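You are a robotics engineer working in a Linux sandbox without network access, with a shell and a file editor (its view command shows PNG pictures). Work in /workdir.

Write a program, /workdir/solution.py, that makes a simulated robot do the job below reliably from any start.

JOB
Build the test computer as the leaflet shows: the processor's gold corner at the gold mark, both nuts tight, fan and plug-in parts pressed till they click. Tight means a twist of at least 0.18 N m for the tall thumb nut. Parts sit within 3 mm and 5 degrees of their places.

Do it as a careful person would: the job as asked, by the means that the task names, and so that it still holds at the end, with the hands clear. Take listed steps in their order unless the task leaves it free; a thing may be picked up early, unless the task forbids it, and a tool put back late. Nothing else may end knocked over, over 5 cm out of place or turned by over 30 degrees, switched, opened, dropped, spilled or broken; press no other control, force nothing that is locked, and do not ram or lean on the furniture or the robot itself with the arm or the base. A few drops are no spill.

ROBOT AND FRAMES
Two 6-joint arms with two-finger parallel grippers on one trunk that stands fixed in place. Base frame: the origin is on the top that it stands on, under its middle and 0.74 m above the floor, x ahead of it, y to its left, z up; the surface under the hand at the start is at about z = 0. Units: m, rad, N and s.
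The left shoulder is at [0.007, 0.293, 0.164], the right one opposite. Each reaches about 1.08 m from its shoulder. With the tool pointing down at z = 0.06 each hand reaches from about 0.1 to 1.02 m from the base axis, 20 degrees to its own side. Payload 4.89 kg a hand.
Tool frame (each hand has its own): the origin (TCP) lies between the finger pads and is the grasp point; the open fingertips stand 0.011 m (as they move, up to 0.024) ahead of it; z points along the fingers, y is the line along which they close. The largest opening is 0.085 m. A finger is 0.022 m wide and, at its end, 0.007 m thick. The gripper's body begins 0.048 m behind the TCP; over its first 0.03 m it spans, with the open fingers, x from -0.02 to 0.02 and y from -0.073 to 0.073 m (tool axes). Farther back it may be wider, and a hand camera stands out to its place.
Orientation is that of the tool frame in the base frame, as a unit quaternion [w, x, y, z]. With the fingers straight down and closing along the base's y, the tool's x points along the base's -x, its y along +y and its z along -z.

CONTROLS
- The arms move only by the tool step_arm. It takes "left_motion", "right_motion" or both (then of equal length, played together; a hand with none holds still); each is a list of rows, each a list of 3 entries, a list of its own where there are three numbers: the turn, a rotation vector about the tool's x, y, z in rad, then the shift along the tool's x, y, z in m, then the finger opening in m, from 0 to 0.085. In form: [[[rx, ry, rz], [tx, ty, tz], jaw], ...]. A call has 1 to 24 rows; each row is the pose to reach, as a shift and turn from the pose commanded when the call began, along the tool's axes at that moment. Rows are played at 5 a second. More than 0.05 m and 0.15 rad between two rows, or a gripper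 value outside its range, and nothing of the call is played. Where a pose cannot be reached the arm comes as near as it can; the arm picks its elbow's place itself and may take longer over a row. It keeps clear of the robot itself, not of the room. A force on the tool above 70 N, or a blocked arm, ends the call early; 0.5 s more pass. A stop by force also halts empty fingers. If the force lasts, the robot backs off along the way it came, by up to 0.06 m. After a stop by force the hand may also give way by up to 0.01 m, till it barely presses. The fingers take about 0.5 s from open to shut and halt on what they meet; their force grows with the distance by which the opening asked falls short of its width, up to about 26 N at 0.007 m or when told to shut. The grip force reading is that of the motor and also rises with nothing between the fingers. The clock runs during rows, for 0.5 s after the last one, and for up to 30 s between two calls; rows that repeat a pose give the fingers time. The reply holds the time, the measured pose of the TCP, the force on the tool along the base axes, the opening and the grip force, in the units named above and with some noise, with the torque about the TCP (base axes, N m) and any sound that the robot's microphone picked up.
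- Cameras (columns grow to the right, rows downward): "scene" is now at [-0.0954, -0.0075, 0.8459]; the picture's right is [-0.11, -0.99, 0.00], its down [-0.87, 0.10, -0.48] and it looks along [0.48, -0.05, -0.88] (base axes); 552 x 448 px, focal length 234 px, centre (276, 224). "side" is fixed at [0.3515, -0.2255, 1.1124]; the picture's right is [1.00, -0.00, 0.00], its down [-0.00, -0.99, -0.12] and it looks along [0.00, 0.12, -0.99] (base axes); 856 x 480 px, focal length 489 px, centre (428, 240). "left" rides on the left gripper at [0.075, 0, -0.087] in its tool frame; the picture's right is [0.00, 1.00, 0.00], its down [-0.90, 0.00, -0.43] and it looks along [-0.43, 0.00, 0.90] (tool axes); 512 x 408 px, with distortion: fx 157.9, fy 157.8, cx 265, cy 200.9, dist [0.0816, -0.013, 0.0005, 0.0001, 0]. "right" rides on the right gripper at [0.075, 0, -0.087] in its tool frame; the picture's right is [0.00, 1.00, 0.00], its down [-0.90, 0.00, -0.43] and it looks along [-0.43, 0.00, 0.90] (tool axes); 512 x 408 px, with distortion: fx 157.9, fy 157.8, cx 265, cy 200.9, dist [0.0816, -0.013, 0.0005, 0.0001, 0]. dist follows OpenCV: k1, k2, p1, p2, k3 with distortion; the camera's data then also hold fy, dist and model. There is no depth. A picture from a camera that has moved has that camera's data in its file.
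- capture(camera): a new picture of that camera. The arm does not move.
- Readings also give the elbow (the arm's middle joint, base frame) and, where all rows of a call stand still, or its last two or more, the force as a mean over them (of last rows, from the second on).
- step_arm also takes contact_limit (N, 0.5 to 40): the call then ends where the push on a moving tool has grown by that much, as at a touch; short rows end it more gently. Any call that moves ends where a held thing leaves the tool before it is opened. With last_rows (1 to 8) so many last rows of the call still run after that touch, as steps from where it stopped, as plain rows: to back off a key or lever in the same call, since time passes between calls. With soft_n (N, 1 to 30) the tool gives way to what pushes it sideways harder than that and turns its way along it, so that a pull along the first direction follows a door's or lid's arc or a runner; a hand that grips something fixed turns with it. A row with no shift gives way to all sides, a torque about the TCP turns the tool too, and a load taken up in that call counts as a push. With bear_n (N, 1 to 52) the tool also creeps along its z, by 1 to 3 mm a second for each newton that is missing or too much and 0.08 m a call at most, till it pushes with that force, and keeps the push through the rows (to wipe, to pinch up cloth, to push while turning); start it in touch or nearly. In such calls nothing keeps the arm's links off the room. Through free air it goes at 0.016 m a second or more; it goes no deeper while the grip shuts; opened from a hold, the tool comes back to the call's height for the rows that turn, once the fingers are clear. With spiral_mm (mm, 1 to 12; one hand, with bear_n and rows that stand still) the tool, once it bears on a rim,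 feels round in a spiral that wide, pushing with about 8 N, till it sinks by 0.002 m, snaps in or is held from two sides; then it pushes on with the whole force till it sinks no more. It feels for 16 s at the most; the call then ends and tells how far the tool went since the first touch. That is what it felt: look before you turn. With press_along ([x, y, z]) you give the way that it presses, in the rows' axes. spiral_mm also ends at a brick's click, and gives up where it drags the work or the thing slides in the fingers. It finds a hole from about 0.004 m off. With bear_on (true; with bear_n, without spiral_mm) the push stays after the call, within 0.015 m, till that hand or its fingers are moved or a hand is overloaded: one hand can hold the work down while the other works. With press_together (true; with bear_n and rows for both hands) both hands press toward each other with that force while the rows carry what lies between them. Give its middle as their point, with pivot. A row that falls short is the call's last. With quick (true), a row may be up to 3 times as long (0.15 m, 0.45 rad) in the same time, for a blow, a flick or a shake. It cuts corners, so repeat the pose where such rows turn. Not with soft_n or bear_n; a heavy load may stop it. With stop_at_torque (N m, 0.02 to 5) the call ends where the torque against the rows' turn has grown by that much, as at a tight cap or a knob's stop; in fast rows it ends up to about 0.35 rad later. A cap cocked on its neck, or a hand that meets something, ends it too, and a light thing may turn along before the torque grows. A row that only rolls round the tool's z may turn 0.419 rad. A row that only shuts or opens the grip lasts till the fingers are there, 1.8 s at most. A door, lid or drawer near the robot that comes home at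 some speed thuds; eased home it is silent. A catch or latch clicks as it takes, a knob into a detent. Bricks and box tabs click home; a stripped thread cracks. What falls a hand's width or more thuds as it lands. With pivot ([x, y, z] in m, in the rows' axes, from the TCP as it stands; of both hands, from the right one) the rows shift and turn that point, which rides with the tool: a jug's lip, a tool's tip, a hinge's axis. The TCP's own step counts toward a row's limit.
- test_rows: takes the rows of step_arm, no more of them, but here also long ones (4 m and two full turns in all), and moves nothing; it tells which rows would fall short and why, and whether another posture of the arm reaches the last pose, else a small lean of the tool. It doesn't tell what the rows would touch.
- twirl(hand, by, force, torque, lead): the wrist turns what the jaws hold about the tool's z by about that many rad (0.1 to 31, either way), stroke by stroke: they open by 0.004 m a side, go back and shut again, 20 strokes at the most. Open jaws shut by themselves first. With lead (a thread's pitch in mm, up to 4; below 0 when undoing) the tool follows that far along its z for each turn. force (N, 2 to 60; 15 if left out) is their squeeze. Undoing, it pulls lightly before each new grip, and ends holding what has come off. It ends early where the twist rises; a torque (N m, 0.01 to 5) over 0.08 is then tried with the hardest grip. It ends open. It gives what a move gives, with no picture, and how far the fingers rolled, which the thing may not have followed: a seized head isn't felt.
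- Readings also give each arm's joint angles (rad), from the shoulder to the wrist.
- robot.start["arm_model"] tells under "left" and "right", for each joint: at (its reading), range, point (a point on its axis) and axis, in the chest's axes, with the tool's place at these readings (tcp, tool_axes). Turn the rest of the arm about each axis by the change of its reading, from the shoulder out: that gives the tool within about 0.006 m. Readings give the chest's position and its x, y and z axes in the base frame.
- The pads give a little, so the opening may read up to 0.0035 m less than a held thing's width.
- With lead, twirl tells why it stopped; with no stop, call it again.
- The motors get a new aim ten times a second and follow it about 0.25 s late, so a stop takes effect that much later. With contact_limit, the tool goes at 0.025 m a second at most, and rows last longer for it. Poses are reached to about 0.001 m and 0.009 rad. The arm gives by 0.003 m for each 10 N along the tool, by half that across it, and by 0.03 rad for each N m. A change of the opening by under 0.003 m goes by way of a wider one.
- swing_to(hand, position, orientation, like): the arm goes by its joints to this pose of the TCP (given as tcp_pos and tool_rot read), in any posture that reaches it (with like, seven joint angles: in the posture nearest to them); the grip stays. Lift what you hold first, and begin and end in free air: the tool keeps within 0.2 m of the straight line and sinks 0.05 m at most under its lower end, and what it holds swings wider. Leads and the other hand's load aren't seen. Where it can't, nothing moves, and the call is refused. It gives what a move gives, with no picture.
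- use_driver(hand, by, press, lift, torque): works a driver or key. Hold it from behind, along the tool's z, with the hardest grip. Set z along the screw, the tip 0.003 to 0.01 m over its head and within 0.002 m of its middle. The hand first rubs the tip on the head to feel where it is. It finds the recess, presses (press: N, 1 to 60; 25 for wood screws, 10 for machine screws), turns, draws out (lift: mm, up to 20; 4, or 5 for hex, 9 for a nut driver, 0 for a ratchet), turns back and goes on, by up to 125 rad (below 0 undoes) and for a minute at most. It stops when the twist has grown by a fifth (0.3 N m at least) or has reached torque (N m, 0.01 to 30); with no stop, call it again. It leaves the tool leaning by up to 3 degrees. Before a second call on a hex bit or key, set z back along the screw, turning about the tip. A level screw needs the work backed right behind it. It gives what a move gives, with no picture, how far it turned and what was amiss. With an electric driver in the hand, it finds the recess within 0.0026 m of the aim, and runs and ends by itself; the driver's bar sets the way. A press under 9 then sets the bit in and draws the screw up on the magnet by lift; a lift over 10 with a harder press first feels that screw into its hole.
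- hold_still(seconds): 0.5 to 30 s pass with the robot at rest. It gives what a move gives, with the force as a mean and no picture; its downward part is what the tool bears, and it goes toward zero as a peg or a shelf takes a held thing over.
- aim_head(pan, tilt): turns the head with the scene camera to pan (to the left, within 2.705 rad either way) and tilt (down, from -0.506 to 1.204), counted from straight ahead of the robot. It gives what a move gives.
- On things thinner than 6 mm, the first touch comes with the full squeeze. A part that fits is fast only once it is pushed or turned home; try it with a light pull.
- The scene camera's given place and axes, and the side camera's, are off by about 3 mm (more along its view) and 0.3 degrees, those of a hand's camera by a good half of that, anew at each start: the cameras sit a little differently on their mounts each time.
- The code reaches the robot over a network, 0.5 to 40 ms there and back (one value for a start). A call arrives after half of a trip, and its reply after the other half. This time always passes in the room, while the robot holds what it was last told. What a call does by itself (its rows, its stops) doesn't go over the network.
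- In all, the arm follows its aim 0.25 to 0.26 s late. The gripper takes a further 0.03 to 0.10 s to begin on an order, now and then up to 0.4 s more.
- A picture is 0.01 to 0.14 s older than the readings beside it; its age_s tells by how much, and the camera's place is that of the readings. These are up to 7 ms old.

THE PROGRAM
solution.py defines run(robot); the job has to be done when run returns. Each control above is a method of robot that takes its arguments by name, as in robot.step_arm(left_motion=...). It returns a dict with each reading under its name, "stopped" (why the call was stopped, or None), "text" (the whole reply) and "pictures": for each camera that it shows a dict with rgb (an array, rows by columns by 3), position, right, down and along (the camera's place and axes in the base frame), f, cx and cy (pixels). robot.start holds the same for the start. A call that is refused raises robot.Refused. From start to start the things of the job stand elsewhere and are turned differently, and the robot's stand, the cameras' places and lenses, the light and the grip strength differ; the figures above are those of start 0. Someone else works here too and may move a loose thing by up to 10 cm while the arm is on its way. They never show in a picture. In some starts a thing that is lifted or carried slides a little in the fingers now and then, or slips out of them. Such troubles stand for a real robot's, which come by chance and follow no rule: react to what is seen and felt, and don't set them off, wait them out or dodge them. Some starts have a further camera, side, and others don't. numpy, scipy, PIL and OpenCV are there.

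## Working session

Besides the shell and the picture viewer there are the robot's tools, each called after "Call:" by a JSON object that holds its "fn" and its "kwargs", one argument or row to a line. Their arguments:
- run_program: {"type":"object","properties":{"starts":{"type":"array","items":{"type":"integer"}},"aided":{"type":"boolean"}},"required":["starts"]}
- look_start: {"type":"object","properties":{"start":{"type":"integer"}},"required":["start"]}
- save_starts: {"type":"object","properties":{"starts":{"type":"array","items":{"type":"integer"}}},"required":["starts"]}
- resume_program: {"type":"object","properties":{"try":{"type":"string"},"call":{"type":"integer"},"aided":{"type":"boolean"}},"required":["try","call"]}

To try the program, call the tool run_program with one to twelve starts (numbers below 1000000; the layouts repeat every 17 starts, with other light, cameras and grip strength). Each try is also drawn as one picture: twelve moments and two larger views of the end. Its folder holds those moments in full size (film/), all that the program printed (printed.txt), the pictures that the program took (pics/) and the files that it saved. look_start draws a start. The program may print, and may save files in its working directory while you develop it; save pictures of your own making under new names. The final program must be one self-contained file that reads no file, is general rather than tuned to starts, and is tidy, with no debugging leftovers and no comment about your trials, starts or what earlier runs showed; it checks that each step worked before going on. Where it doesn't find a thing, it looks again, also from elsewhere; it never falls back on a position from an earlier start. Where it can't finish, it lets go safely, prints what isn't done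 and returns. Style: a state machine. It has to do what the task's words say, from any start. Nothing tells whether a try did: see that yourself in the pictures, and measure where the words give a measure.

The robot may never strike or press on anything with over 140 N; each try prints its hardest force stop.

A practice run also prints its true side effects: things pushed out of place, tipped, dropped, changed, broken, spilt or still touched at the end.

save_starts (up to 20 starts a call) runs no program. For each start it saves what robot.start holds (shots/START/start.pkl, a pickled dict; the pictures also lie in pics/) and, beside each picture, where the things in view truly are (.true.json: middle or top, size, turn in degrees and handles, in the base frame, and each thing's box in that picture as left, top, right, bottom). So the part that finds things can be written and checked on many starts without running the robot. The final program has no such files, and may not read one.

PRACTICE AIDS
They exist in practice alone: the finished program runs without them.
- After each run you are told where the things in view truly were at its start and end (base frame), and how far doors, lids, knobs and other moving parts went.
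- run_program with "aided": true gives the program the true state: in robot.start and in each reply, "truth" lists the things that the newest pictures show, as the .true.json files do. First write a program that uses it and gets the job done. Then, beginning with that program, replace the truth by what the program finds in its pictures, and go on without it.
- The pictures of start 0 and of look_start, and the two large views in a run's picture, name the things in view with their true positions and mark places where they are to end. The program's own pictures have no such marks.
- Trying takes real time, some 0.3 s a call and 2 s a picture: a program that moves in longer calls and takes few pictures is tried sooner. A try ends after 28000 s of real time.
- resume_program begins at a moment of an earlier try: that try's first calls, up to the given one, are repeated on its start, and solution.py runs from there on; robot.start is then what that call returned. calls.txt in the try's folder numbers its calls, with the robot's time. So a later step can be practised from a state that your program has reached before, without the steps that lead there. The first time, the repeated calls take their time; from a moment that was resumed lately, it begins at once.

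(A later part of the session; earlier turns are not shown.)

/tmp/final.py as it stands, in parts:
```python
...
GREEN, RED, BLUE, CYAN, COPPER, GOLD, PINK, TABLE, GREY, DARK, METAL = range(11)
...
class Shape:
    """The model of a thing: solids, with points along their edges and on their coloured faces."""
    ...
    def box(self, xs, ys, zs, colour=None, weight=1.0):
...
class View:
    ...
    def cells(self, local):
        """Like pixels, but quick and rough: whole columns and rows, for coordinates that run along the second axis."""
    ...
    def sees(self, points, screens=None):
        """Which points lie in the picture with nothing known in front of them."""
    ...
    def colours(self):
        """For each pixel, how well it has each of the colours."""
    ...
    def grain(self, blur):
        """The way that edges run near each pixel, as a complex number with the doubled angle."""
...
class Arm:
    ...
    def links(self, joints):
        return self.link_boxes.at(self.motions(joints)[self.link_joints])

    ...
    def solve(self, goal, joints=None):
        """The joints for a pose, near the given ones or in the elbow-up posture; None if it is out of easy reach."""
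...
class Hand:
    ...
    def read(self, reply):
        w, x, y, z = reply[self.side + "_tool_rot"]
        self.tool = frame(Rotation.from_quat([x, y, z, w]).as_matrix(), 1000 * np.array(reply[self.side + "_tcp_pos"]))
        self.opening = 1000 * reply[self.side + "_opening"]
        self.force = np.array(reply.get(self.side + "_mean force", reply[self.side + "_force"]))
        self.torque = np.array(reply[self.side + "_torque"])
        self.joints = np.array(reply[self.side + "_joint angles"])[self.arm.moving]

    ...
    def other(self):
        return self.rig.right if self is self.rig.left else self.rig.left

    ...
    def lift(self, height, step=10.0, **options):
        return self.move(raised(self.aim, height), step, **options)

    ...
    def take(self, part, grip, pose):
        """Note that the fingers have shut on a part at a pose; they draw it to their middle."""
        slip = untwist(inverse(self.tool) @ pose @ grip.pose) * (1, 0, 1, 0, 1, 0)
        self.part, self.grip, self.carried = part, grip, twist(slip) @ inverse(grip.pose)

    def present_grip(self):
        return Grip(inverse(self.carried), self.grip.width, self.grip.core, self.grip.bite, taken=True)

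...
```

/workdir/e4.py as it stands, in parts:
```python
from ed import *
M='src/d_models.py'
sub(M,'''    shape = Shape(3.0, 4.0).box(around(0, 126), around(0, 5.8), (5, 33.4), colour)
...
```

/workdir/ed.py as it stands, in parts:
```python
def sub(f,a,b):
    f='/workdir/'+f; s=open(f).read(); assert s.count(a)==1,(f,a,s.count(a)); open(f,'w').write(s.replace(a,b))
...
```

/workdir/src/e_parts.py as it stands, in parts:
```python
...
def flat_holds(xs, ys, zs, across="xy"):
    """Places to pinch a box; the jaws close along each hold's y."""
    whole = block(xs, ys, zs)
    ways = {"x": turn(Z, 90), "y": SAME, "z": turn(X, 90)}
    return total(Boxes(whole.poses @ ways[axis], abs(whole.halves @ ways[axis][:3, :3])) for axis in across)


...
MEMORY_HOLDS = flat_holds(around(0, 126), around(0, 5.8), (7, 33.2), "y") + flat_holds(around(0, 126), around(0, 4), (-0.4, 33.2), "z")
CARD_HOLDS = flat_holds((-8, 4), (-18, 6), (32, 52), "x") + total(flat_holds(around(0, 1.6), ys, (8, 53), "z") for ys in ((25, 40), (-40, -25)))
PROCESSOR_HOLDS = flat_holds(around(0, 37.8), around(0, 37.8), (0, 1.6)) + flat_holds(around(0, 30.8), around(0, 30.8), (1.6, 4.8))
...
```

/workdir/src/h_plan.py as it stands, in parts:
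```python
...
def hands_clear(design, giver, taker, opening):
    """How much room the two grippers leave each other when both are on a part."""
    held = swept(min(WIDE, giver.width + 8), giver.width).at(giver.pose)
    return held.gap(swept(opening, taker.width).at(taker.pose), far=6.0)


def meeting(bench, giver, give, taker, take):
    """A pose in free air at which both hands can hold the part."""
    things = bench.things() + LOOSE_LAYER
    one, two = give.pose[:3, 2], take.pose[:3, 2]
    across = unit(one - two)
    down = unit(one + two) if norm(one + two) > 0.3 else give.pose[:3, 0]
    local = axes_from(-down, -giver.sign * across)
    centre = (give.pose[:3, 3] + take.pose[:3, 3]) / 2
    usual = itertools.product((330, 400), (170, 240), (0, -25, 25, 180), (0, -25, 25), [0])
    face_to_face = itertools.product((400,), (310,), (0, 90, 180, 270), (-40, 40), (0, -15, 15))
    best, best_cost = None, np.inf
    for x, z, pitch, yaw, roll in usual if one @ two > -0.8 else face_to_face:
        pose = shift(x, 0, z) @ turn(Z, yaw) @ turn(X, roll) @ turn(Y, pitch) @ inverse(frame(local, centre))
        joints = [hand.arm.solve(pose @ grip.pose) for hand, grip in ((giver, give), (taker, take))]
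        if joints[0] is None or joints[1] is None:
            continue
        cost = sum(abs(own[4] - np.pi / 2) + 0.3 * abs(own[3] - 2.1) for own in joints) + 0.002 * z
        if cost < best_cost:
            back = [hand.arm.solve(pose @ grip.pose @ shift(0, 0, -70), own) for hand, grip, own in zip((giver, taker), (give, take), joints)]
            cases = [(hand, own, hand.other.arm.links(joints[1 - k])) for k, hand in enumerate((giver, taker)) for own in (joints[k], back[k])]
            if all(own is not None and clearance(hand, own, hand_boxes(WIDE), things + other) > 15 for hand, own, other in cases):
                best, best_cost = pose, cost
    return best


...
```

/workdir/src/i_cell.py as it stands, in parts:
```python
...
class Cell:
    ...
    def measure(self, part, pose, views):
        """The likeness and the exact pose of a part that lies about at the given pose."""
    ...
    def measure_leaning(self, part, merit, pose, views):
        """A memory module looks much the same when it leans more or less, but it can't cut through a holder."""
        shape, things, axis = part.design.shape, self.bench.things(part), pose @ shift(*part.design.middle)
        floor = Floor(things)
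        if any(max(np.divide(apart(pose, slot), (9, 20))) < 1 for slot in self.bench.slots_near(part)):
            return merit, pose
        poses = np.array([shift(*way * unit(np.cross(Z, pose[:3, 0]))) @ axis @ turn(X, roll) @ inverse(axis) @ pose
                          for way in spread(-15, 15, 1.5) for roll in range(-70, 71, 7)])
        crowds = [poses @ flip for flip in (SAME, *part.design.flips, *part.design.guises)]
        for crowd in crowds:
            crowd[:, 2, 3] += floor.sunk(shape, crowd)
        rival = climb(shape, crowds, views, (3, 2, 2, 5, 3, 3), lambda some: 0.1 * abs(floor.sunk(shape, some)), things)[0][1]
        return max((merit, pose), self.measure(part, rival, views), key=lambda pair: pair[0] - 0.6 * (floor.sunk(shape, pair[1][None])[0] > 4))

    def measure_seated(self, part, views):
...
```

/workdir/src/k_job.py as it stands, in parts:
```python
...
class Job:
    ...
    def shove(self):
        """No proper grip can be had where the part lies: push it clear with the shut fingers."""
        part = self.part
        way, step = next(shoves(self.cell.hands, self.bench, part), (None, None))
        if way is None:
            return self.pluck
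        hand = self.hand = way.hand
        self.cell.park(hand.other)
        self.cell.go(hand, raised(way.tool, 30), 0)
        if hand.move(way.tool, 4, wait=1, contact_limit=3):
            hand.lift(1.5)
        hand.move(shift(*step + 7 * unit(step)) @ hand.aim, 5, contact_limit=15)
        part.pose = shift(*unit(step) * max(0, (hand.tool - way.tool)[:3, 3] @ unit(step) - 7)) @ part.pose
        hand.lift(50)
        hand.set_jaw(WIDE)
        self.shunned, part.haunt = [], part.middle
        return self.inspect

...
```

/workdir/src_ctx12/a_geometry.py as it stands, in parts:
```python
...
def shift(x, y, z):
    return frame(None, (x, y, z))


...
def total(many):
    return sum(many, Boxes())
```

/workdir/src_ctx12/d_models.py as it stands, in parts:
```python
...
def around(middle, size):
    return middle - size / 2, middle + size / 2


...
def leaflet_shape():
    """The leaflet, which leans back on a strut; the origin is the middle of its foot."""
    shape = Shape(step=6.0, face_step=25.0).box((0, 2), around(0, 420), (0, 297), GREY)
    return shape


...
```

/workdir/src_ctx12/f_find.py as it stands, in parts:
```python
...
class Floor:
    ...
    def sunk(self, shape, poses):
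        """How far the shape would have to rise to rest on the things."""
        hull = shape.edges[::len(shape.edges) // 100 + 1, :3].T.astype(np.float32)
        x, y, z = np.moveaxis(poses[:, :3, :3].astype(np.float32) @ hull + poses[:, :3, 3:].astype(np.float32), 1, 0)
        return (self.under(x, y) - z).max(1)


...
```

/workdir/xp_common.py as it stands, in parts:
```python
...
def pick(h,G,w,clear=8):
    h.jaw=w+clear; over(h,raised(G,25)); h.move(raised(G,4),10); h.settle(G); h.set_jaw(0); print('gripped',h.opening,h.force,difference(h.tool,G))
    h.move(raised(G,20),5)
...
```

```bash
cd /workdir && sed -n 30,200p src/a_geometry.py; cat src/f_find.py
```

```text
    return frame(cv2.Rodrigues(np.radians(degrees) * np.asarray(axis, float))[0])


def twist(six):
    """The pose for a shift (mm) and a rotation vector (degrees)."""
    return frame(cv2.Rodrigues(np.radians(six[3:6]))[0], six[:3])


def untwist(pose):
    return np.r_[pose[:3, 3], Rotation.from_matrix(pose[:3, :3]).as_rotvec(degrees=True)]


def inverse(pose):
    return frame(pose[:3, :3].T, -pose[:3, :3].T @ pose[:3, 3])


def carry(pose, points):
    return np.asarray(points, float) @ pose[:3, :3].T + pose[:3, 3]


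def raised(pose, height):
    return shift(0, 0, height) @ pose


def nudged(pose, six):
    """The pose shifted, and turned about its own origin, along the base axes."""
    step = twist(np.asarray(six, float))
    return frame(step[:3, :3] @ pose[:3, :3], pose[:3, 3] + step[:3, 3])


def difference(pose, other):
    """The six numbers by which other must be nudged to become pose."""
    return untwist(frame(pose[:3, :3] @ other[:3, :3].T, pose[:3, 3] - other[:3, 3]))


def apart(pose, other):
    """Distance (mm) and angle (degrees) between two poses."""
    six = difference(pose, other)
    return norm(six[:3]), norm(six[3:])


def norm(vectors):
    return np.linalg.norm(vectors, axis=-1)


def unit(vectors):
    vectors = np.asarray(vectors, float)
    return vectors / np.maximum(norm(vectors), 1e-9)[..., None]


def axes_from(z_axis, y_hint):
    x_axis = unit(np.cross(y_hint, z_axis))
    return np.column_stack([x_axis, np.cross(unit(z_axis), x_axis), unit(z_axis)])


def spread(low, high, step):
    """Evenly spaced cell middles from low to high."""
    count = max(1, int(round((high - low) / step)))
    return low + (np.arange(count) + 0.5) * (high - low) / count


class Boxes:
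    """Oriented boxes, for clearance and line-of-sight tests."""

    def __init__(self, poses=(), halves=()):
        self.poses = np.asarray(poses, float).reshape(-1, 4, 4)
        self.halves = np.asarray(halves, float).reshape(-1, 3)

    def __add__(self, other):
        return Boxes(np.concatenate([self.poses, other.poses]), np.concatenate([self.halves, other.halves]))

    def __len__(self):
        return len(self.halves)

    def __getitem__(self, which):
        return Boxes(self.poses[which], self.halves[which])

    def at(self, pose):
        return Boxes(pose @ self.poses, self.halves)

    def grown(self, margin):
        return Boxes(self.poses, self.halves + margin)

    def bounds(self):
        reach = np.einsum("nij,nj->ni", abs(self.poses[:, :3, :3]), self.halves)
        return self.poses[:, :3, 3] - reach, self.poses[:, :3, 3] + reach

    def near(self, point, radius):
        return self[self.distances(np.array([point], float))[0] < radius]

    def local(self, points):
        return np.einsum("pni,nij->pnj", points[:, None] - self.poses[:, :3, 3], self.poses[:, :3, :3], optimize=True)

    def distances(self, points):
        """Signed distance of each point to each box."""
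        outside = abs(self.local(points)) - self.halves
        return norm(np.maximum(outside, 0)) + np.minimum(outside.max(-1), 0)

    def crossed(self, points, eye):
        """For each point and box: does the box cut the line from the point to the eye?"""
        start = self.local(points)
        way = self.local(np.array([eye], float)) - start
        way[abs(way) < 1e-9] = 1e-9
        first, second = (-self.halves - start) / way, (self.halves - start) / way
        enter, leave = np.minimum(first, second).max(-1), np.maximum(first, second).min(-1)
        return (enter < leave) & (leave > 0) & (enter < 1)

    def corners(self):
        signs = np.array(list(itertools.product((-1, 1), repeat=3)))
        return (signs * self.halves[:, None]) @ self.poses[:, :3, :3].transpose(0, 2, 1) + self.poses[:, None, :3, 3]

    def gap(self, other, far=30.0):
        """A lower bound of the clearance between two sets of boxes; negative where they overlap."""
        (low, high), (other_low, other_high) = self.bounds(), other.bounds()
        rough = np.maximum(low[:, None] - other_high, other_low - high[:, None]).max(-1, initial=-1e9)
        mine, theirs = np.nonzero(rough < far)
        if not len(mine):
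            return far
        one, two = self.poses[mine, :3, :3].transpose(0, 2, 1), other.poses[theirs, :3, :3].transpose(0, 2, 1)
        skew = np.cross(one[:, :, None], two[:, None]).reshape(-1, 9, 3)
        axes = np.concatenate([one, two, np.where(norm(skew)[..., None] > 1e-3, unit(skew), Z)], 1)
        between = self.poses[mine, :3, 3] - other.poses[theirs, :3, 3]
        gaps = (abs(axes @ between[..., None]) - abs(axes @ one.transpose(0, 2, 1)) @ self.halves[mine, :, None]
                - abs(axes @ two.transpose(0, 2, 1)) @ other.halves[theirs, :, None])
        return min(far, np.maximum(gaps.max((1, 2)), rough[mine, theirs]).min())


def block(xs, ys, zs):
    """One box between the given limits."""
    limits = np.array([xs, ys, zs], float)
    return Boxes(frame(None, limits.mean(1)), abs(limits[:, 1] - limits[:, 0]) / 2)


def beam(start, end, half_x, half_y, extra=0.0, y_hint=None):
    """One box from start to end, longer by extra at both ends."""
    start, end = np.asarray(start, float), np.asarray(end, float)
    if y_hint is None:
        y_hint = np.eye(3)[np.argmin(abs(end - start))]
    return Boxes(frame(axes_from(end - start, y_hint), (start + end) / 2), (half_x, half_y, norm(end - start) / 2 + extra))


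def rod(start, end, radius):
    """Boxes that fill a cylinder."""
    one = beam(start, end, radius * 0.97, radius * 0.42)
    return Boxes([one.poses[0] @ turn(Z, angle) for angle in (0, 45, 90, 135)], [one.halves[0]] * 4)


def total(many):
    return sum(many, Boxes())


# ----------------------------------------------------------------------------
# Finding things
# ----------------------------------------------------------------------------

def middles_of(shape, poses):
    return poses[..., :3, :3] @ shape.middle + poses[..., :3, 3]


def in_range(shape, points, views):
    """For each view and point: does the view count? Distant ones do only where few near ones are clear."""
    local = np.array([carry(inverse(view.pose), points) for view in views])
    distances = np.where(local[..., 2] > 0.45 * norm(local), norm(local), np.inf)
    clear = [view.clear.take(view.cells(some)[1]) for view, some in zip(views, local)]
    return distances <= np.sort(np.where(clear, distances, np.inf), 0)[:3][-1].clip(None, 470).clip(320 + max(shape.size))


def likeness(shape, poses, views, blur=0.7, count=90, screens=None):
    """For each of many poses: how much the views look as if the shape were there. About 1 is a good likeness."""
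    middles = middles_of(shape, poses)
    _, _, usual_length, usual_area = shape.sketch(np.argmax(abs(DIRECTIONS) @ (1 / shape.size)), count)
    evidence, weights, best_seen = np.zeros(len(poses)), np.full(len(poses), 0.03), np.zeros(len(poses))
    for view, counts in zip(views, in_range(shape, middles, views)):
        chosen = np.nonzero(counts)[0]
        for some in np.array_split(chosen, len(chosen) // 500 + 1) if len(chosen) else []:
            local = (inverse(view.pose) @ poses[some])[:, :3].astype(np.float32)
            sights = np.einsum("ni,nij->nj", view.eye - middles[some], poses[some, :3, :3])
            directions, which = np.unique(np.argmax(sights.astype(np.float32) @ DIRECTIONS.T, 1), return_inverse=True)
            points, colours, lengths, areas = (np.array(many)[which] for many in zip(*(shape.sketch(k, count) for k in directions)))
            points = local[:, :, :3] @ points + local[:, :, 3:]
            spots, cells = view.cells(points)
            shown = view.clear.take(cells)
            if screens is not None:
                shown = shown * (points[:, 2] < view.depths(screens).take(cells) + 2)
            on_edges, on_faces, outside = (slice(0, count), slice(2 * count, 3 * count), slice(3 * count, None))
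            along = (spots[:, count:2 * count] - spots[:, on_edges]) ** 2
            edges = (shown[:, on_edges] * (view.grain(blur).take(cells[:, on_edges]) * along.conj()).real / (abs(along) + 1e-6)).mean(1)
            faces, beside = ((shown[:, where] * view.colours.take(cells[:, where] * view.colours.shape[2] + colour)).mean(1, dtype=np.float32)
                             for where, colour in ((on_faces, colours), (outside, shape.colour)))
            edges_seen, faces_seen = shown[:, on_edges].mean(1), shown[:, on_faces].mean(1)
            score = (1.6 * (edges - 0.1 * edges_seen) * np.sqrt(lengths / usual_length)
                     + (faces - 0.45 * faces_seen - 0.4 * beside) * np.sqrt(areas / usual_area))
            weight = (200 / norm(middles[some] - view.eye)) ** 2 * edges_seen
            evidence[some] += weight * np.maximum(score, 0.3 * score)
            weights[some] += weight * edges_seen
            best_seen[some] = np.maximum(best_seen[some], edges_seen)
    return evidence / weights * np.minimum(1, best_seen / 0.35)


def jiggled(poses, pivot, slack, axes=SAME[:3, :3]):
    """Each pose shifted and turned by chance about its own pivot point, along the given axes."""
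    steps = CHANCE.normal(size=(len(poses), 2, 3)) * np.reshape(slack, (2, 3)) * CHANCE.uniform(0.1, 1.3, (len(poses), 2, 1))
    moved = poses.copy()
    moved[:, :3, :3] = Rotation.from_rotvec(steps[:, 1] @ axes.T, degrees=True).as_matrix() @ poses[:, :3, :3]
    moved[:, :3, 3] += (poses[:, :3, :3] - moved[:, :3, :3]) @ pivot + steps[:, 0] @ axes.T
    return moved


def climb(shape, crowds, views, slack, cost=None, screens=None, pivot=None, axes=SAME[:3, :3]):
    """Improve rival crowds of poses by ever smaller chance steps, dropping the worse crowds on the way.

    Returns pairs of a merit (the likeness less the cost) and a pose, the best first.
    """
    pivot = shape.middle if pivot is None else pivot
    for scale, blur, count, keep, rivals in ((1, 2.2, 36, 24, 10), (0.6, 1.2, 60, 16, 5), (0.25, 0.7, 90, 8, 5)):
        young = np.array(crowds)
        crowds, scores = young[:, :0], np.zeros((len(young), 0))
        for generation in range(5):
            flat = young.reshape(-1, 4, 4)
            merit = likeness(shape, flat, views, blur, count, screens) - (cost(flat) if cost else 0)
            crowds, scores = np.concatenate([crowds, young], 1), np.c_[scores, merit.reshape(len(young), -1)]
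            best = np.arange(len(young))[:, None], np.argsort(-scores, 1)[:, :keep]
            crowds, scores = crowds[best], scores[best]
            parents = crowds[:, np.arange(120 + 500 // len(crowds)) % crowds.shape[1]]
            young = jiggled(parents.reshape(-1, 4, 4), pivot, np.multiply(slack, scale * 0.85 ** generation), axes).reshape(parents.shape)
        middles = middles_of(shape, crowds[:, 0])
        outdone = ((norm(middles[:, None] - middles) < 12) & (scores[:, 0] > scores[:, :1])).sum(1)
        leading = np.argsort(0.15 * outdone ** 2 - scores[:, 0])[:rivals]
        crowds, scores = crowds[leading], scores[leading]
    return list(zip(scores[:, 0], crowds[:, 0]))


class Floor:
    """A map of how high the known things reach, in cells of 2 mm; without overhangs that leave the given headroom."""

    def __init__(self, things, headroom=np.inf):
        self.heights = np.zeros((800, 800), np.float32)
        for corners in sorted(things.corners(), key=lambda corners: corners[:, 2].max()):
            if corners[:, 2].min() < 75 and corners[:, 2].max() > 0:
                outline = cv2.convexHull((corners[:, 1::-1] / 2 + 400).round().astype(np.int32))
                covered = cv2.fillConvexPoly(np.zeros(self.heights.shape, np.uint8), outline, 1) > 0
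                self.heights[covered & (self.heights > corners[:, 2].min() - headroom)] = corners[:, 2].max()
        self.heights = cv2.erode(self.heights, np.ones((3, 3)))

    def under(self, x, y):
        return self.heights[tuple(np.clip(value / 2 + 400.5, 0, 799).astype(np.int32) for value in (x, y))]

    def sunk(self, shape, poses):
        """How far the shape would have to rise to rest on the things."""
        hull = shape.edges[::len(shape.edges) // 100 + 1, :3].T.astype(np.float32)
        x, y, z = np.moveaxis(poses[:, :3, :3].astype(np.float32) @ hull + poses[:, :3, 3:].astype(np.float32), 1, 0)
        return (self.under(x, y) - z).max(1)


def toppling(design, poses):
    """What speaks against poses in which the part would fall over."""
    return 0 if design.rolls else 0.5 * np.clip(design.leanings(poses).min(-1) / 40 - 1, 0, 1)


def search(design, views, things, places, usual, cost):
    """The likeliest poses of a part that lies at one of the places, each with its merit.

    usual: the likeliest of its ways to rest; cost: gives what else speaks against poses.
    """
    shape = design.shape
    floor, roofs = Floor(things, min(shape.size)), Floor(things)
    places = places[floor.under(places[:, 0], places[:, 1]) < 90]
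    middles = places + (floor.under(places[:, 0], places[:, 1]) + 0.6 * min(shape.size))[:, None] * Z
    hints, witnesses = np.zeros((2, len(places))), np.zeros(len(places))
    for view, counts in zip(views, in_range(shape, middles, views)):
        busy = np.minimum(1, 6 * cv2.blur(abs(view.grain(0.7)), (21, 21)))
        tinted = np.minimum(1, 2 * cv2.blur(view.colours[..., shape.colour].astype(np.float32), (11, 11)))
        layers = np.dstack([busy * tinted, view.clear, cv2.erode(view.clear, np.ones((15, 15)))]).astype(np.float32)
        values = view.sample(layers, view.project(middles)).T
        hints += values[:2] * (200 / norm(middles - view.eye)) ** 3
        witnesses += values[2] * counts
    odds = ((hints[0] / (hints[1] + 0.1)) ** 2 + 1e-4) * np.where(witnesses > 1.5, 1, 1e-6)  # in one view alone, flat things deceive
    count = 15000 + 3 * len(places)

    shares = np.where(np.arange(len(design.rests)) == usual, 1, 0.3)
    poses = np.array(design.rests)[CHANCE.choice(len(shares), count, p=shares / shares.sum())]
    tilts = CHANCE.normal(size=(count, 3)) * (1, 1, 0) * CHANCE.choice((0, 0, 10, 30), (count, 1))
    spins = Rotation.from_rotvec(CHANCE.uniform(0, 360, (count, 1)) * Z, degrees=True) * Rotation.from_rotvec(tilts, degrees=True)
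    poses[:, :3, :3] = spins.as_matrix() @ poses[:, :3, :3]
    poses[:, :3, 3] = places[CHANCE.choice(len(places), count, p=odds / odds.sum())] - poses[:, :3, :3] @ shape.middle
    poses[:, :2, 3] += CHANCE.uniform(-2.5, 2.5, (count, 2))
    poses[:, 2, 3] += np.concatenate([ground.sunk(shape, some) for some, ground
                                      in zip(np.array_split(poses, count // 2000), itertools.cycle((floor, roofs, floor)))])

    scores, middles, crowds = likeness(shape, poses, views, 2.2, 20, things) - cost(poses, 2.2), middles_of(shape, poses), []
    for _ in range(6 + min(20, len(places) // 200)):
        near = np.nonzero(norm(middles - middles[np.argmax(scores)]) < 6 + 0.15 * max(shape.size))[0]
        crowds.append(poses[np.resize(near[np.argsort(-scores[near])], 100)])
        scores[near] -= 0.25

    def oddness(poses):
        aloft = np.maximum(middles_of(shape, poses)[:, 2] - 30, 0)
        unsupported = np.minimum(abs(floor.sunk(shape, poses)), abs(roofs.sunk(shape, poses)))
        return 0.05 * np.clip(unsupported - 0.7, 0, 8) + 0.006 * aloft + toppling(design, poses) + cost(poses, 1.2)

    return climb(shape, crowds, views, (4, 4, 4, 10, 10, 10), oddness, things)


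def best_of(shape, poses, views):
    """The likeness and the pose of the likeliest among many."""
    scores = likeness(shape, np.array(poses), views, 2.2, 120)
    return scores.max(), poses[np.argmax(scores)]


def sharpness(shape, pose, views, screens):
    """The share of sharp edges in the half of the shape that has fewest; chance likenesses rest on one side."""
    points, _, _, lengths, clarity, places = map(np.concatenate, zip(*(trace(view, shape, pose, 1.5, screens) for view in views)))
    sharp, whole = lengths * (clarity * np.exp(-0.5 * (places / 0.7) ** 2)).max(1), lengths.sum() + 1
    halves = np.c_[points > shape.middle, points <= shape.middle]
    return ((sharp @ halves + 0.1 * sharp.sum()) / (lengths @ halves + 0.1 * whole)).min()


def goldness(pose, views):
    """How yellow the processor's gold corner would be at this pose."""
    colours = [view.sample(view.rgb, view.project(carry(pose, GOLD_CORNER))).mean(0) / view.hand.white + 0.05 for view in views]
    return sum(np.log(red / blue) for red, _, blue in colours)


def legibility(shape, pose, views, screens):
    """Above 0 where the views show print at the places that this pose gives it, below 0 where those are plain."""
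    score = 0.0
    for (grid, normal), view in itertools.product(shape.prints, views):
        grid = carry(pose, grid)
        facing = unit(view.eye - grid.mean((0, 1))) @ pose[:3, :3] @ normal
        seen = view.sees(grid.reshape(-1, 3), screens).reshape(grid.shape[:2])
        colours = np.where(seen[..., None], np.log(view.sample(view.rgb, view.project(grid)) + 15), np.nan)
        bends = np.concatenate([norm(one[:-4] - 2 * one[2:-2] + one[4:]).ravel() for one in (colours, colours.swapaxes(0, 1))])
        if facing > 0.15 and np.isfinite(bends).sum() > 10:
            score += facing * seen.mean() * np.clip(np.nanmean(bends) / 0.1 - 1.8, -1, 1)
    return score


def pin_marks(pose, views, screens):
    """From 0 to 1, how clearly the views show two thin lines where this pose has the buzzer's pins, however it has rolled."""
    angles = np.radians(np.arange(0, 360, 10))
    points = carry(pose, [(3.9 * np.cos(angle), 3.9 * np.sin(angle), z) for angle in angles for z in range(2, 7)])
    marks = 0
    for view in views:
        pixels = view.project(points)
        across = view.project(points + unit(np.cross(pose[:3, 2], points - view.eye))) - pixels
        lines = view.sample(view.rgb, pixels[:, None] + across[:, None] * np.arange(-3, 3.1, 0.5)[:, None], cv2.INTER_CUBIC)
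        left, middle, right = lines[:, :5], lines[:, 4:9], lines[:, 8:]
        ridge = np.sqrt(np.maximum(((middle - left) * (middle - right)).mean(-1), 0)) / (middle.mean(-1) + 40)
        seen = view.sees(points, BUZZER.shape.boxes[:1].at(pose) + screens)
        marks += np.where(seen[:, None], np.minimum(ridge / 0.12, 1), 0.3).reshape(len(angles), 5, 5).mean(1).max(1)
    return marks.reshape(2, -1).min(0).max() / len(views)


def levelled(design, pose):
    """The pose turned about its top till the part would rest on level ground."""
    up = pose[:3, :3] @ max((rest[2, :3] for rest in design.rests), key=lambda up: up @ pose[2, :3])
    top = carry(pose, design.middle) + up * (abs(up @ pose[:3, :3]) @ design.size) / 2
    return shift(*top) @ turn(unit(np.cross(up, Z)), np.degrees(np.arccos(min(1, up[2])))) @ shift(*-top) @ pose


def grid_of(middle, half_x, half_y):
    return np.array([(middle[0] + x, middle[1] + y, 0) for x in spread(-half_x, half_x, 5) for y in spread(-half_y, half_y, 5)])
```

```bash
cd /workdir && cp -r src src_ctx13 && grep -n "PINK" -B3 -A6 src/b_shape.py src/c_view.py | head -50; grep -n "hands_clear" src/*.py; awk 'length>140{print FILENAME": "FNR}' src/*.py; cat src/c_view.py
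```

```text
src/b_shape.py-2-
src/b_shape.py-3-# Colours as the logarithms of red and blue over green, with the grey of the kitting board as neutral.
src/b_shape.py-4-HUES = [(-0.5, -0.32), (0.62, -0.02), (-0.27, 0.44), (-0.56, 0.33), (0.47, -0.45), (0.13, -0.5), (0.33, 0.08), (-0.28, 0.22), (0, 0)]
src/b_shape.py:5:GREEN, RED, BLUE, CYAN, COPPER, GOLD, PINK, TABLE, GREY, DARK, METAL = range(11)
src/b_shape.py-6-DIRECTIONS = np.array([(np.sqrt(1 - z * z) * np.cos(2.4 * k), np.sqrt(1 - z * z) * np.sin(2.4 * k), z)
src/b_shape.py-7-                       for k, z in enumerate(spread(-1, 1, 0.0125))], np.float32)
src/b_shape.py-8-
src/b_shape.py-9-
src/b_shape.py-10-class Shape:
src/b_shape.py-11-    """The model of a thing: solids, with points along their edges and on their coloured faces."""
src/h_plan.py:384:def hands_clear(design, giver, taker, opening):
src/h_plan.py:429:            rooms[key] = hands_clear(design, pick.grip, put.grip, min(WIDE, put.grip.width + 10))
src/k_job.py:246:        if hands_clear(self.part.design, giver.present_grip(), grip, opening) < 0.5:
src/e_parts.py: 103
src/f_find.py: 39
src/h_plan.py: 408
src/h_plan.py: 409
src/i_cell.py: 214


# ----------------------------------------------------------------------------
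# Pictures
# ----------------------------------------------------------------------------

CHANCE = np.random.default_rng(0)
CUBE = np.array([point for point in itertools.product(np.linspace(-1, 1, 7), repeat=3) if max(map(abs, point)) == 1])


@functools.lru_cache(maxsize=None)
def pixel_rays(size, fx, fy, cx, cy, *dist):
    """Three pictures with the x, y and z of each pixel's ray in the camera's frame."""
    pixels = np.indices(size, float)[::-1].reshape(2, -1).T.reshape(-1, 1, 2)
    flat = cv2.undistortPointsIter(pixels, np.array([[fx, 0, cx], [0, fy, cy], [0, 0, 1]]), np.array(dist), None, None,
                                   (cv2.TERM_CRITERIA_COUNT, 15, 0))
    return np.array([*flat.T.reshape(2, *size), np.ones(size)], np.float32)


class View:
    """A picture together with the place it was taken from."""

    def __init__(self, picture, hand, tool, arms):
        self.rgb = picture["rgb"].astype(np.float32)
        self.focal = np.array([picture["f"], picture["fy"]])
        self.centre = np.array([picture["cx"], picture["cy"]])
        self.dist = np.asarray(picture["dist"], float)
        self.hand, self.tool = hand, tool
        self.grains, self.screens, self.screen_depths = {}, Boxes(), np.full(self.rgb.shape[:2], 1e4, np.float32)
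        # The fingers may stand behind a thing as well as before it; the rest of the robot just hides what it covers.
        self.fingers = fingers(hand.opening).grown(1.0).at(tool) + hand_boxes(round(hand.other.opening)).at(hand.other.tool)
        inner = np.pad(np.ones(np.subtract(self.rgb.shape[:2], 6), np.uint8), 3)
        self.free = self.masked(inner, (knuckles(hand.opening) + PALM[:6]).grown(1.0).at(tool) + arms)

    @property
    def pose(self):
        return self.tool @ self.hand.mount

    def outlines(self, boxes):
        """The pose, half size and outline in the picture of each box that is in view."""
        for pose, half in zip(boxes.poses, boxes.halves):
            local = carry(inverse(self.pose) @ pose, CUBE * half)
            local = local[norm(local[:, :2]) < 2.3 * local[:, 2]]
            if len(local) > 2:
                yield pose, half, cv2.convexHull(self.pixels(local).round().astype(np.int32))

    def masked(self, image, boxes):
        image = image.copy()
        for _, _, outline in self.outlines(boxes):
            cv2.fillConvexPoly(image, outline, 0)
        return image

    def depths(self, boxes):
        """For each pixel, how far along the view the nearest of the boxes is; those that lie flat on the bench hide nothing."""
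        if not np.array_equal(self.screens.poses, boxes.poses):
            self.screens, self.screen_depths = boxes, np.full(self.free.shape, 1e4, np.float32)
            rays = pixel_rays(self.free.shape, *self.focal, *self.centre, *self.dist)
            for pose, half, outline in self.outlines(boxes[(boxes.bounds()[1][:, 2] > 10) & (boxes.halves.max(1) < 400)]):
                low, high = np.maximum(outline.min((0, 1)), 0), np.maximum(outline.max((0, 1)) + 1, 0)
                patch, local = np.s_[low[1]:high[1], low[0]:high[0]], inverse(pose) @ self.pose
                ways = np.einsum("ij,jyx->iyx", local[:3, :3].astype(np.float32), rays[:, patch[0], patch[1]]) + 1e-9
                first, second = ((side * half - local[:3, 3]).astype(np.float32)[:, None, None] / ways for side in (-1, 1))
                enter, leave = np.minimum(first, second).max(0), np.maximum(first, second).min(0)
                np.minimum(self.screen_depths[patch], enter, out=self.screen_depths[patch], where=(enter < leave) & (enter > 0))
        return self.screen_depths

    @property
    def eye(self):
        return self.pose[:3, 3]

    def pixels(self, local):
        """Pixels of points given in the camera's frame."""
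        flat = local[..., :2] / np.maximum(local[..., 2:], 1e-3)
        x, y = flat[..., 0], flat[..., 1]
        k1, k2, p1, p2, _ = self.dist
        square = np.minimum(x * x + y * y, 4.5)
        scale = 1 + square * (k1 + k2 * square)
        bent = np.stack([x * scale + p2 * square, y * scale + p1 * square], -1)
        bent += 2 * flat * np.clip(p2 * x + p1 * y, -0.01, 0.01)[..., None]
        return np.clip(bent * self.focal + self.centre, -5000, 5000)

    def cells(self, local):
        """Like pixels, but quick and rough: whole columns and rows, for coordinates that run along the second axis."""
        scale = 1 / np.maximum(local[:, 2], 1)
        x, y = local[:, 0] * scale, local[:, 1] * scale
        square = np.minimum(x * x + y * y, 4.5)
        scale = (1 + square * (float(self.dist[0]) + float(self.dist[1]) * square)) * float(self.focal.mean())
        x, y = x * scale + float(self.centre[0] + 0.5), y * scale + float(self.centre[1] + 0.5)
        height, width = self.free.shape
        return x + 1j * y, np.clip(y, 0, height - 1).astype(np.int32) * width + np.clip(x, 0, width - 1).astype(np.int32)

    def project(self, points):
        return self.pixels(carry(inverse(self.pose), points))

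    def sample(self, image, pixels, how=cv2.INTER_LINEAR):
        flat = pixels.reshape(-1, 2).astype(np.float32)
        padded = np.vstack([flat, np.zeros((1024 - len(flat) % 1024, 2), np.float32)]).reshape(-1, 1024, 2)
        values = cv2.remap(image, padded, None, how)
        return values.reshape((-1,) + image.shape[2:])[:len(flat)].reshape(pixels.shape[:-1] + image.shape[2:])

    def sees(self, points, screens=None):
        """Which points lie in the picture with nothing known in front of them."""
        seen = self.sample(self.free, self.project(points), cv2.INTER_NEAREST) > 0
        screens = self.fingers if screens is None else self.fingers + screens
        if len(screens) and seen.any():
            front = points[seen] + 0.5 * unit(self.eye - points[seen])
            seen[seen] = ~screens.crossed(front, self.eye).any(1)
        return seen

    def sees_well(self, point):
        return norm(point - self.eye) < 200 and unit(self.eye - point)[2] > 0.7 and self.sees(point[None])[0]

    def grey(self):
        """The colour of the pale things in a wide view."""
        pixels = self.rgb[self.free > 0]
        return np.median(pixels[pixels.min(1) > np.percentile(pixels.min(1), 75)], 0)

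    def colours(self):
        """For each pixel, how well it has each of the colours."""
        rgb = cv2.GaussianBlur(self.rgb, (0, 0), 0.7) / self.hand.white.astype(np.float32) + 0.05
        red, blue = np.log(rgb[..., 0] / rgb[..., 1]), np.log(rgb[..., 2] / rgb[..., 1])
        squares = np.dstack([(red - one) ** 2 + (blue - two) ** 2 for one, two in HUES])
        shares = np.exp((squares.min(-1, keepdims=True) - squares) / 0.02)
        shares /= shares.sum(-1, keepdims=True)
        dark = np.clip((0.6 - rgb.max(-1)) / 0.2, 0, 1) * np.clip(1.6 - np.hypot(red, blue) / 0.22, 0, 1)
        shares *= 1 - dark[..., None]
        return (np.dstack([shares, dark, shares[..., GREY] + dark]) * self.clear[..., None]).astype(np.float16)

    def clear(self):
        """Where no part of the robot is in the picture."""
        return self.masked(self.free, self.fingers)

    def grain(self, blur):
        """The way that edges run near each pixel, as a complex number with the doubled angle."""
        if blur not in self.grains:
            across, down = (cv2.Sobel(self.rgb, cv2.CV_32F, *order) / 8 for order in ((1, 0), (0, 1)))
            field = ((down - 1j * across) ** 2).sum(-1)
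            strength = np.sqrt(abs(field)) / (cv2.blur(self.rgb.mean(-1), (3, 3)) + 40)
            ridge = np.maximum(strength - 0.8 * cv2.GaussianBlur(strength, (0, 0), 2.0), 0)
            field *= self.clear * ridge / np.hypot(cv2.dilate(ridge, np.ones((5, 5))), 0.03) / (abs(field) + 1e-6)
            field = np.hypot(1, blur / 0.7) * ndimage.gaussian_filter(field, blur)
            self.grains[blur] = (field / np.maximum(abs(field), 1)).astype(np.complex64)
        return self.grains[blur]

    def edges_across(self, pixels, normals, reach):
        """At half-pixel steps along each normal: how clear an edge lies there (0 to 1), and where exactly."""
        steps = np.arange(-np.ceil(reach) - 2, np.ceil(reach) + 2.1, 0.5)
        line = pixels[:, None] + steps[:, None] * normals[:, None]
        sideways = normals[:, None, ::-1] * (0.8, -0.8)
        profile = sum(self.sample(self.rgb, line + k * sideways, cv2.INTER_CUBIC) for k in (-1, 0, 1)) / 3
        slope = norm(profile[:, 2:] - profile[:, :-2])
        before, middle, after = slope[:, :-2], slope[:, 1:-1], slope[:, 2:]
        contrast = middle / (profile[:, 2:-2].mean(-1) + 40)
        peaks = (middle >= before) & (middle > after)
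        places = steps[2:-2] + peaks * 0.25 * (after - before) / np.maximum(2 * middle - before - after, 1e-6)
        return peaks * contrast ** 2 / (contrast ** 2 + 0.1 ** 2), places


def trace(view, shape, pose, reach, screens=None):
    """The visible edge points of a shape, their pixels, normals and lengths, and the picture's edges near them."""
    edges = shape.edges_from(carry(inverse(pose), view.eye))
    edges = edges[view.sees(carry(pose, edges[:, :3]), screens) & (edges[:, 15] > 0)]
    pixels = view.project(carry(pose, edges[:, :3]))
    along = view.project(carry(pose, edges[:, :3] + edges[:, 3:6])) - pixels
    normals = unit(along)[:, ::-1] * (1, -1)
    return edges[:, :3], pixels, normals, edges[:, 14] * norm(along), *view.edges_across(pixels, normals, reach)


def consensus(clarity, slopes, lengths, numbers, slack, reach):
    """The change of the numbers for which most points land on an edge, lest each settle on a neighbouring one."""
    some = np.searchsorted(np.cumsum(lengths), spread(0, 1, 1 / min(len(lengths), 80 * len(numbers))) * lengths.sum())
    clarity, slopes = np.pad(clarity[some], ((0, 0), (2, 2))), slopes[some]
    scatter = np.linalg.cholesky(np.linalg.inv(slopes.T @ slopes / len(some) / reach ** 2 + np.diag(1 / slack ** 2)))
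    width, crowd = clarity.shape[1], np.zeros((1, len(numbers)))
    for scale, blur in zip(np.geomspace(1.2, 0.25, 4 + len(numbers)), np.geomspace(1.8, 1.2, 4 + len(numbers))):
        steps = CHANCE.normal(size=(400, len(numbers))) * (CHANCE.random((400, len(numbers))) < 4 / len(numbers))
        crowd = np.r_[crowd, np.resize(crowd, steps.shape) + scale * CHANCE.uniform(0.2, 1, (400, 1)) * steps @ scatter.T]
        cells = np.clip(2 * crowd @ slopes.T + width / 2, 0, width - 1).astype(int) + width * np.arange(len(some))
        votes = 2.5 * blur * ndimage.gaussian_filter1d(clarity, blur, axis=1).take(cells).mean(1)
        crowd = crowd[np.argsort(0.008 * norm((numbers + crowd) / slack) ** 2 - votes)[:20]]
    return crowd[0]


def adjust(sightings, local_pose, slack, reaches, screens=None):
    """Find the numbers for which the shapes' edges lie on the pictures' edges.

    sightings: pairs of a view and a shape; local_pose(numbers, view, shape): the shape in the camera's frame;
    slack: how far each number is expected to lie from zero; reaches: how many pixels to search in each round.
    Returns the numbers and the share of the edges that agree.
    """
    numbers, slack, agreement = np.zeros(len(slack)), np.asarray(slack, float), 0.0
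    for reach in reaches:
        traces = [trace(view, shape, view.pose @ local_pose(numbers, view, shape), reach, screens) for view, shape in sightings]
        lengths, clarity, places = (np.concatenate([one[k] for one in traces]) for k in (3, 4, 5))
        if len(lengths) < 5:
            return numbers, 0.0
        slopes = np.array([np.concatenate([((view.pixels(carry(local_pose(step, view, shape), points)) - pixels) * normals).sum(1)
                                           for (view, shape), (points, pixels, normals, *_) in zip(sightings, traces)])
                           for step in numbers + 0.02 * np.eye(len(numbers))]).T / 0.02
        change = consensus(clarity, slopes, lengths, numbers, slack, reach) if reach > 2 else np.zeros(len(numbers))
        for width in (1.2, 0.8, 0.55, 0.45):
            errors = places - (slopes @ change)[:, None]
            nearest = np.arange(len(places)), np.argmax(clarity * np.exp(-0.5 * (errors / 1.2) ** 2), 1)
            weights = lengths * clarity[nearest] / (1 + (errors[nearest] / width) ** 2) ** 2
            normal = slopes.T @ (slopes * weights[:, None]) + np.diag(1 / slack ** 2)
            change = np.linalg.solve(normal, slopes.T @ (places[nearest] * weights) - numbers / slack ** 2)
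        numbers += change
        agreement = np.average(clarity[nearest] * np.exp(-0.5 * (errors[nearest] / 0.7) ** 2), weights=lengths)
    return numbers, agreement


def fit(shape, pose, views, slack, reaches, screens=None, pivot=None):
    """The pose near the given one at which a shape's edges match the views, and how well they agree.

    The slack is along the axes of the pivot; by default those are the base's axes at the shape's middle.
    """
    pivot = frame(None, carry(pose, shape.edges[:, :3].mean(0))) if pivot is None else pivot
    rest = inverse(pivot) @ pose
    seen_from = {view: inverse(view.pose) @ pivot for view in views}
    numbers, agreement = adjust([(view, shape) for view in views], lambda six, view, _: seen_from[view] @ twist(six) @ rest,
                                slack, reaches, screens)
    return pivot @ twist(numbers) @ rest, agreement
```

```bash
cd /workdir && python3 - <<'P'
from ed import *
s=open('src/a_geometry.py').read()
doc='''"""Builds the test computer with two arms and their hand cameras.

A state machine (Job, at the end) takes the parts in the leaflet's order. It finds each one by matching its model
to the pictures, plans a grip that is free both where the part lies and at its seat (passing it from hand to hand
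if there is none), measures how it sits in the fingers, lowers it by touch, presses it till it clicks or screws it
tight, and looks whether it sits right. After any trouble it looks again and goes on from what it then sees.

Lengths are in mm and angles in degrees, but those of the joints in radians. Poses are 4 x 4 matrices.
"""

'''
open('src/a_geometry.py','w').write(doc+s)
sub('src/h_plan.py','def hands_clear(design, giver, taker, opening):','def hands_clear(giver, taker, opening):')
sub('src/h_plan.py','hands_clear(design, pick.grip, put.grip,','hands_clear(pick.grip, put.grip,')
sub('src/k_job.py','hands_clear(self.part.design, giver.present_grip(), grip, opening)','hands_clear(giver.present_grip(), grip, opening)')
sub('src/k_job.py','            hand.lift(1.5)\n','            hand.lift(1)\n')
sub('src/e_parts.py','''CARD_HOLDS = flat_holds((-8, 4), (-18, 6), (32, 52), "x") + total(flat_holds(around(0, 1.6), ys, (8, 53), "z") for ys in ((25, 40), (-40, -25)))''',
'''CARD_HOLDS = (flat_holds((-8, 4), (-18, 6), (32, 52), "x")
              + total(flat_holds(around(0, 1.6), ys, (8, 53), "z") for ys in ((25, 40), (-40, -25))))''')
sub('src/f_find.py','''            edges = (shown[:, on_edges] * (view.grain(blur).take(cells[:, on_edges]) * along.conj()).real / (abs(along) + 1e-6)).mean(1)
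            faces, beside = ((shown[:, where] * view.colours.take(cells[:, where] * view.colours.shape[2] + colour)).mean(1, dtype=np.float32)
''','''            edges = (shown[:, on_edges] * (view.grain(blur).take(cells[:, on_edges]) * along.conj()).real / (abs(along) + 1e-6)).mean(1)
            hues = view.colours
            faces, beside = ((shown[:, where] * hues.take(cells[:, where] * hues.shape[2] + colour)).mean(1, dtype=np.float32)
''')
sub('src/h_plan.py','''            back = [hand.arm.solve(pose @ grip.pose @ shift(0, 0, -70), own) for hand, grip, own in zip((giver, taker), (give, take), joints)]
            cases = [(hand, own, hand.other.arm.links(joints[1 - k])) for k, hand in enumerate((giver, taker)) for own in (joints[k], back[k])]
''','''            back = [hand.arm.solve(pose @ grip.pose @ shift(0, 0, -70), own)
                    for hand, grip, own in zip((giver, taker), (give, take), joints)]
            cases = [(hand, own, hand.other.arm.links(joints[1 - k]))
                     for k, hand in enumerate((giver, taker)) for own in (joints[k], back[k])]
''')
sub('src/i_cell.py','''        return max((merit, pose), self.measure(part, rival, views), key=lambda pair: pair[0] - 0.6 * (floor.sunk(shape, pair[1][None])[0] > 4))
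''','''        rivals = (merit, pose), self.measure(part, rival, views)
        return max(rivals, key=lambda pair: pair[0] - 0.6 * (floor.sunk(shape, pair[1][None])[0] > 4))
''')
sub('src/d_models.py','''    shape = Shape(step=6.0, face_step=25.0).box((0, 2), around(0, 420), (0, 297), GREY)
    return shape
''','''    return Shape(step=6.0, face_step=25.0).box((0, 2), around(0, 420), (0, 297), GREY)
''')
P
grep -n hands_clear *.py | grep -v solution | head -3; sh mk.sh; export OMP_NUM_THREADS=1 OPENBLAS_NUM_THREADS=1; timeout 300 python3 fake.py 0 2>&1 | head -5 | cut -c1-200
```

```text
t2.py:15:        r=[hands_clear(p.design,g,h,h.width+10) for h in G2]; j=int(np.argmax(r))
w1.py:20:    print(max(hands_clear(D,p.grip,q.grip,q.grip.width+10) for p in picks[::2] for q in puts[::3]))
The test computer is built.
0 sim 670 pics 134 cpu 40
```

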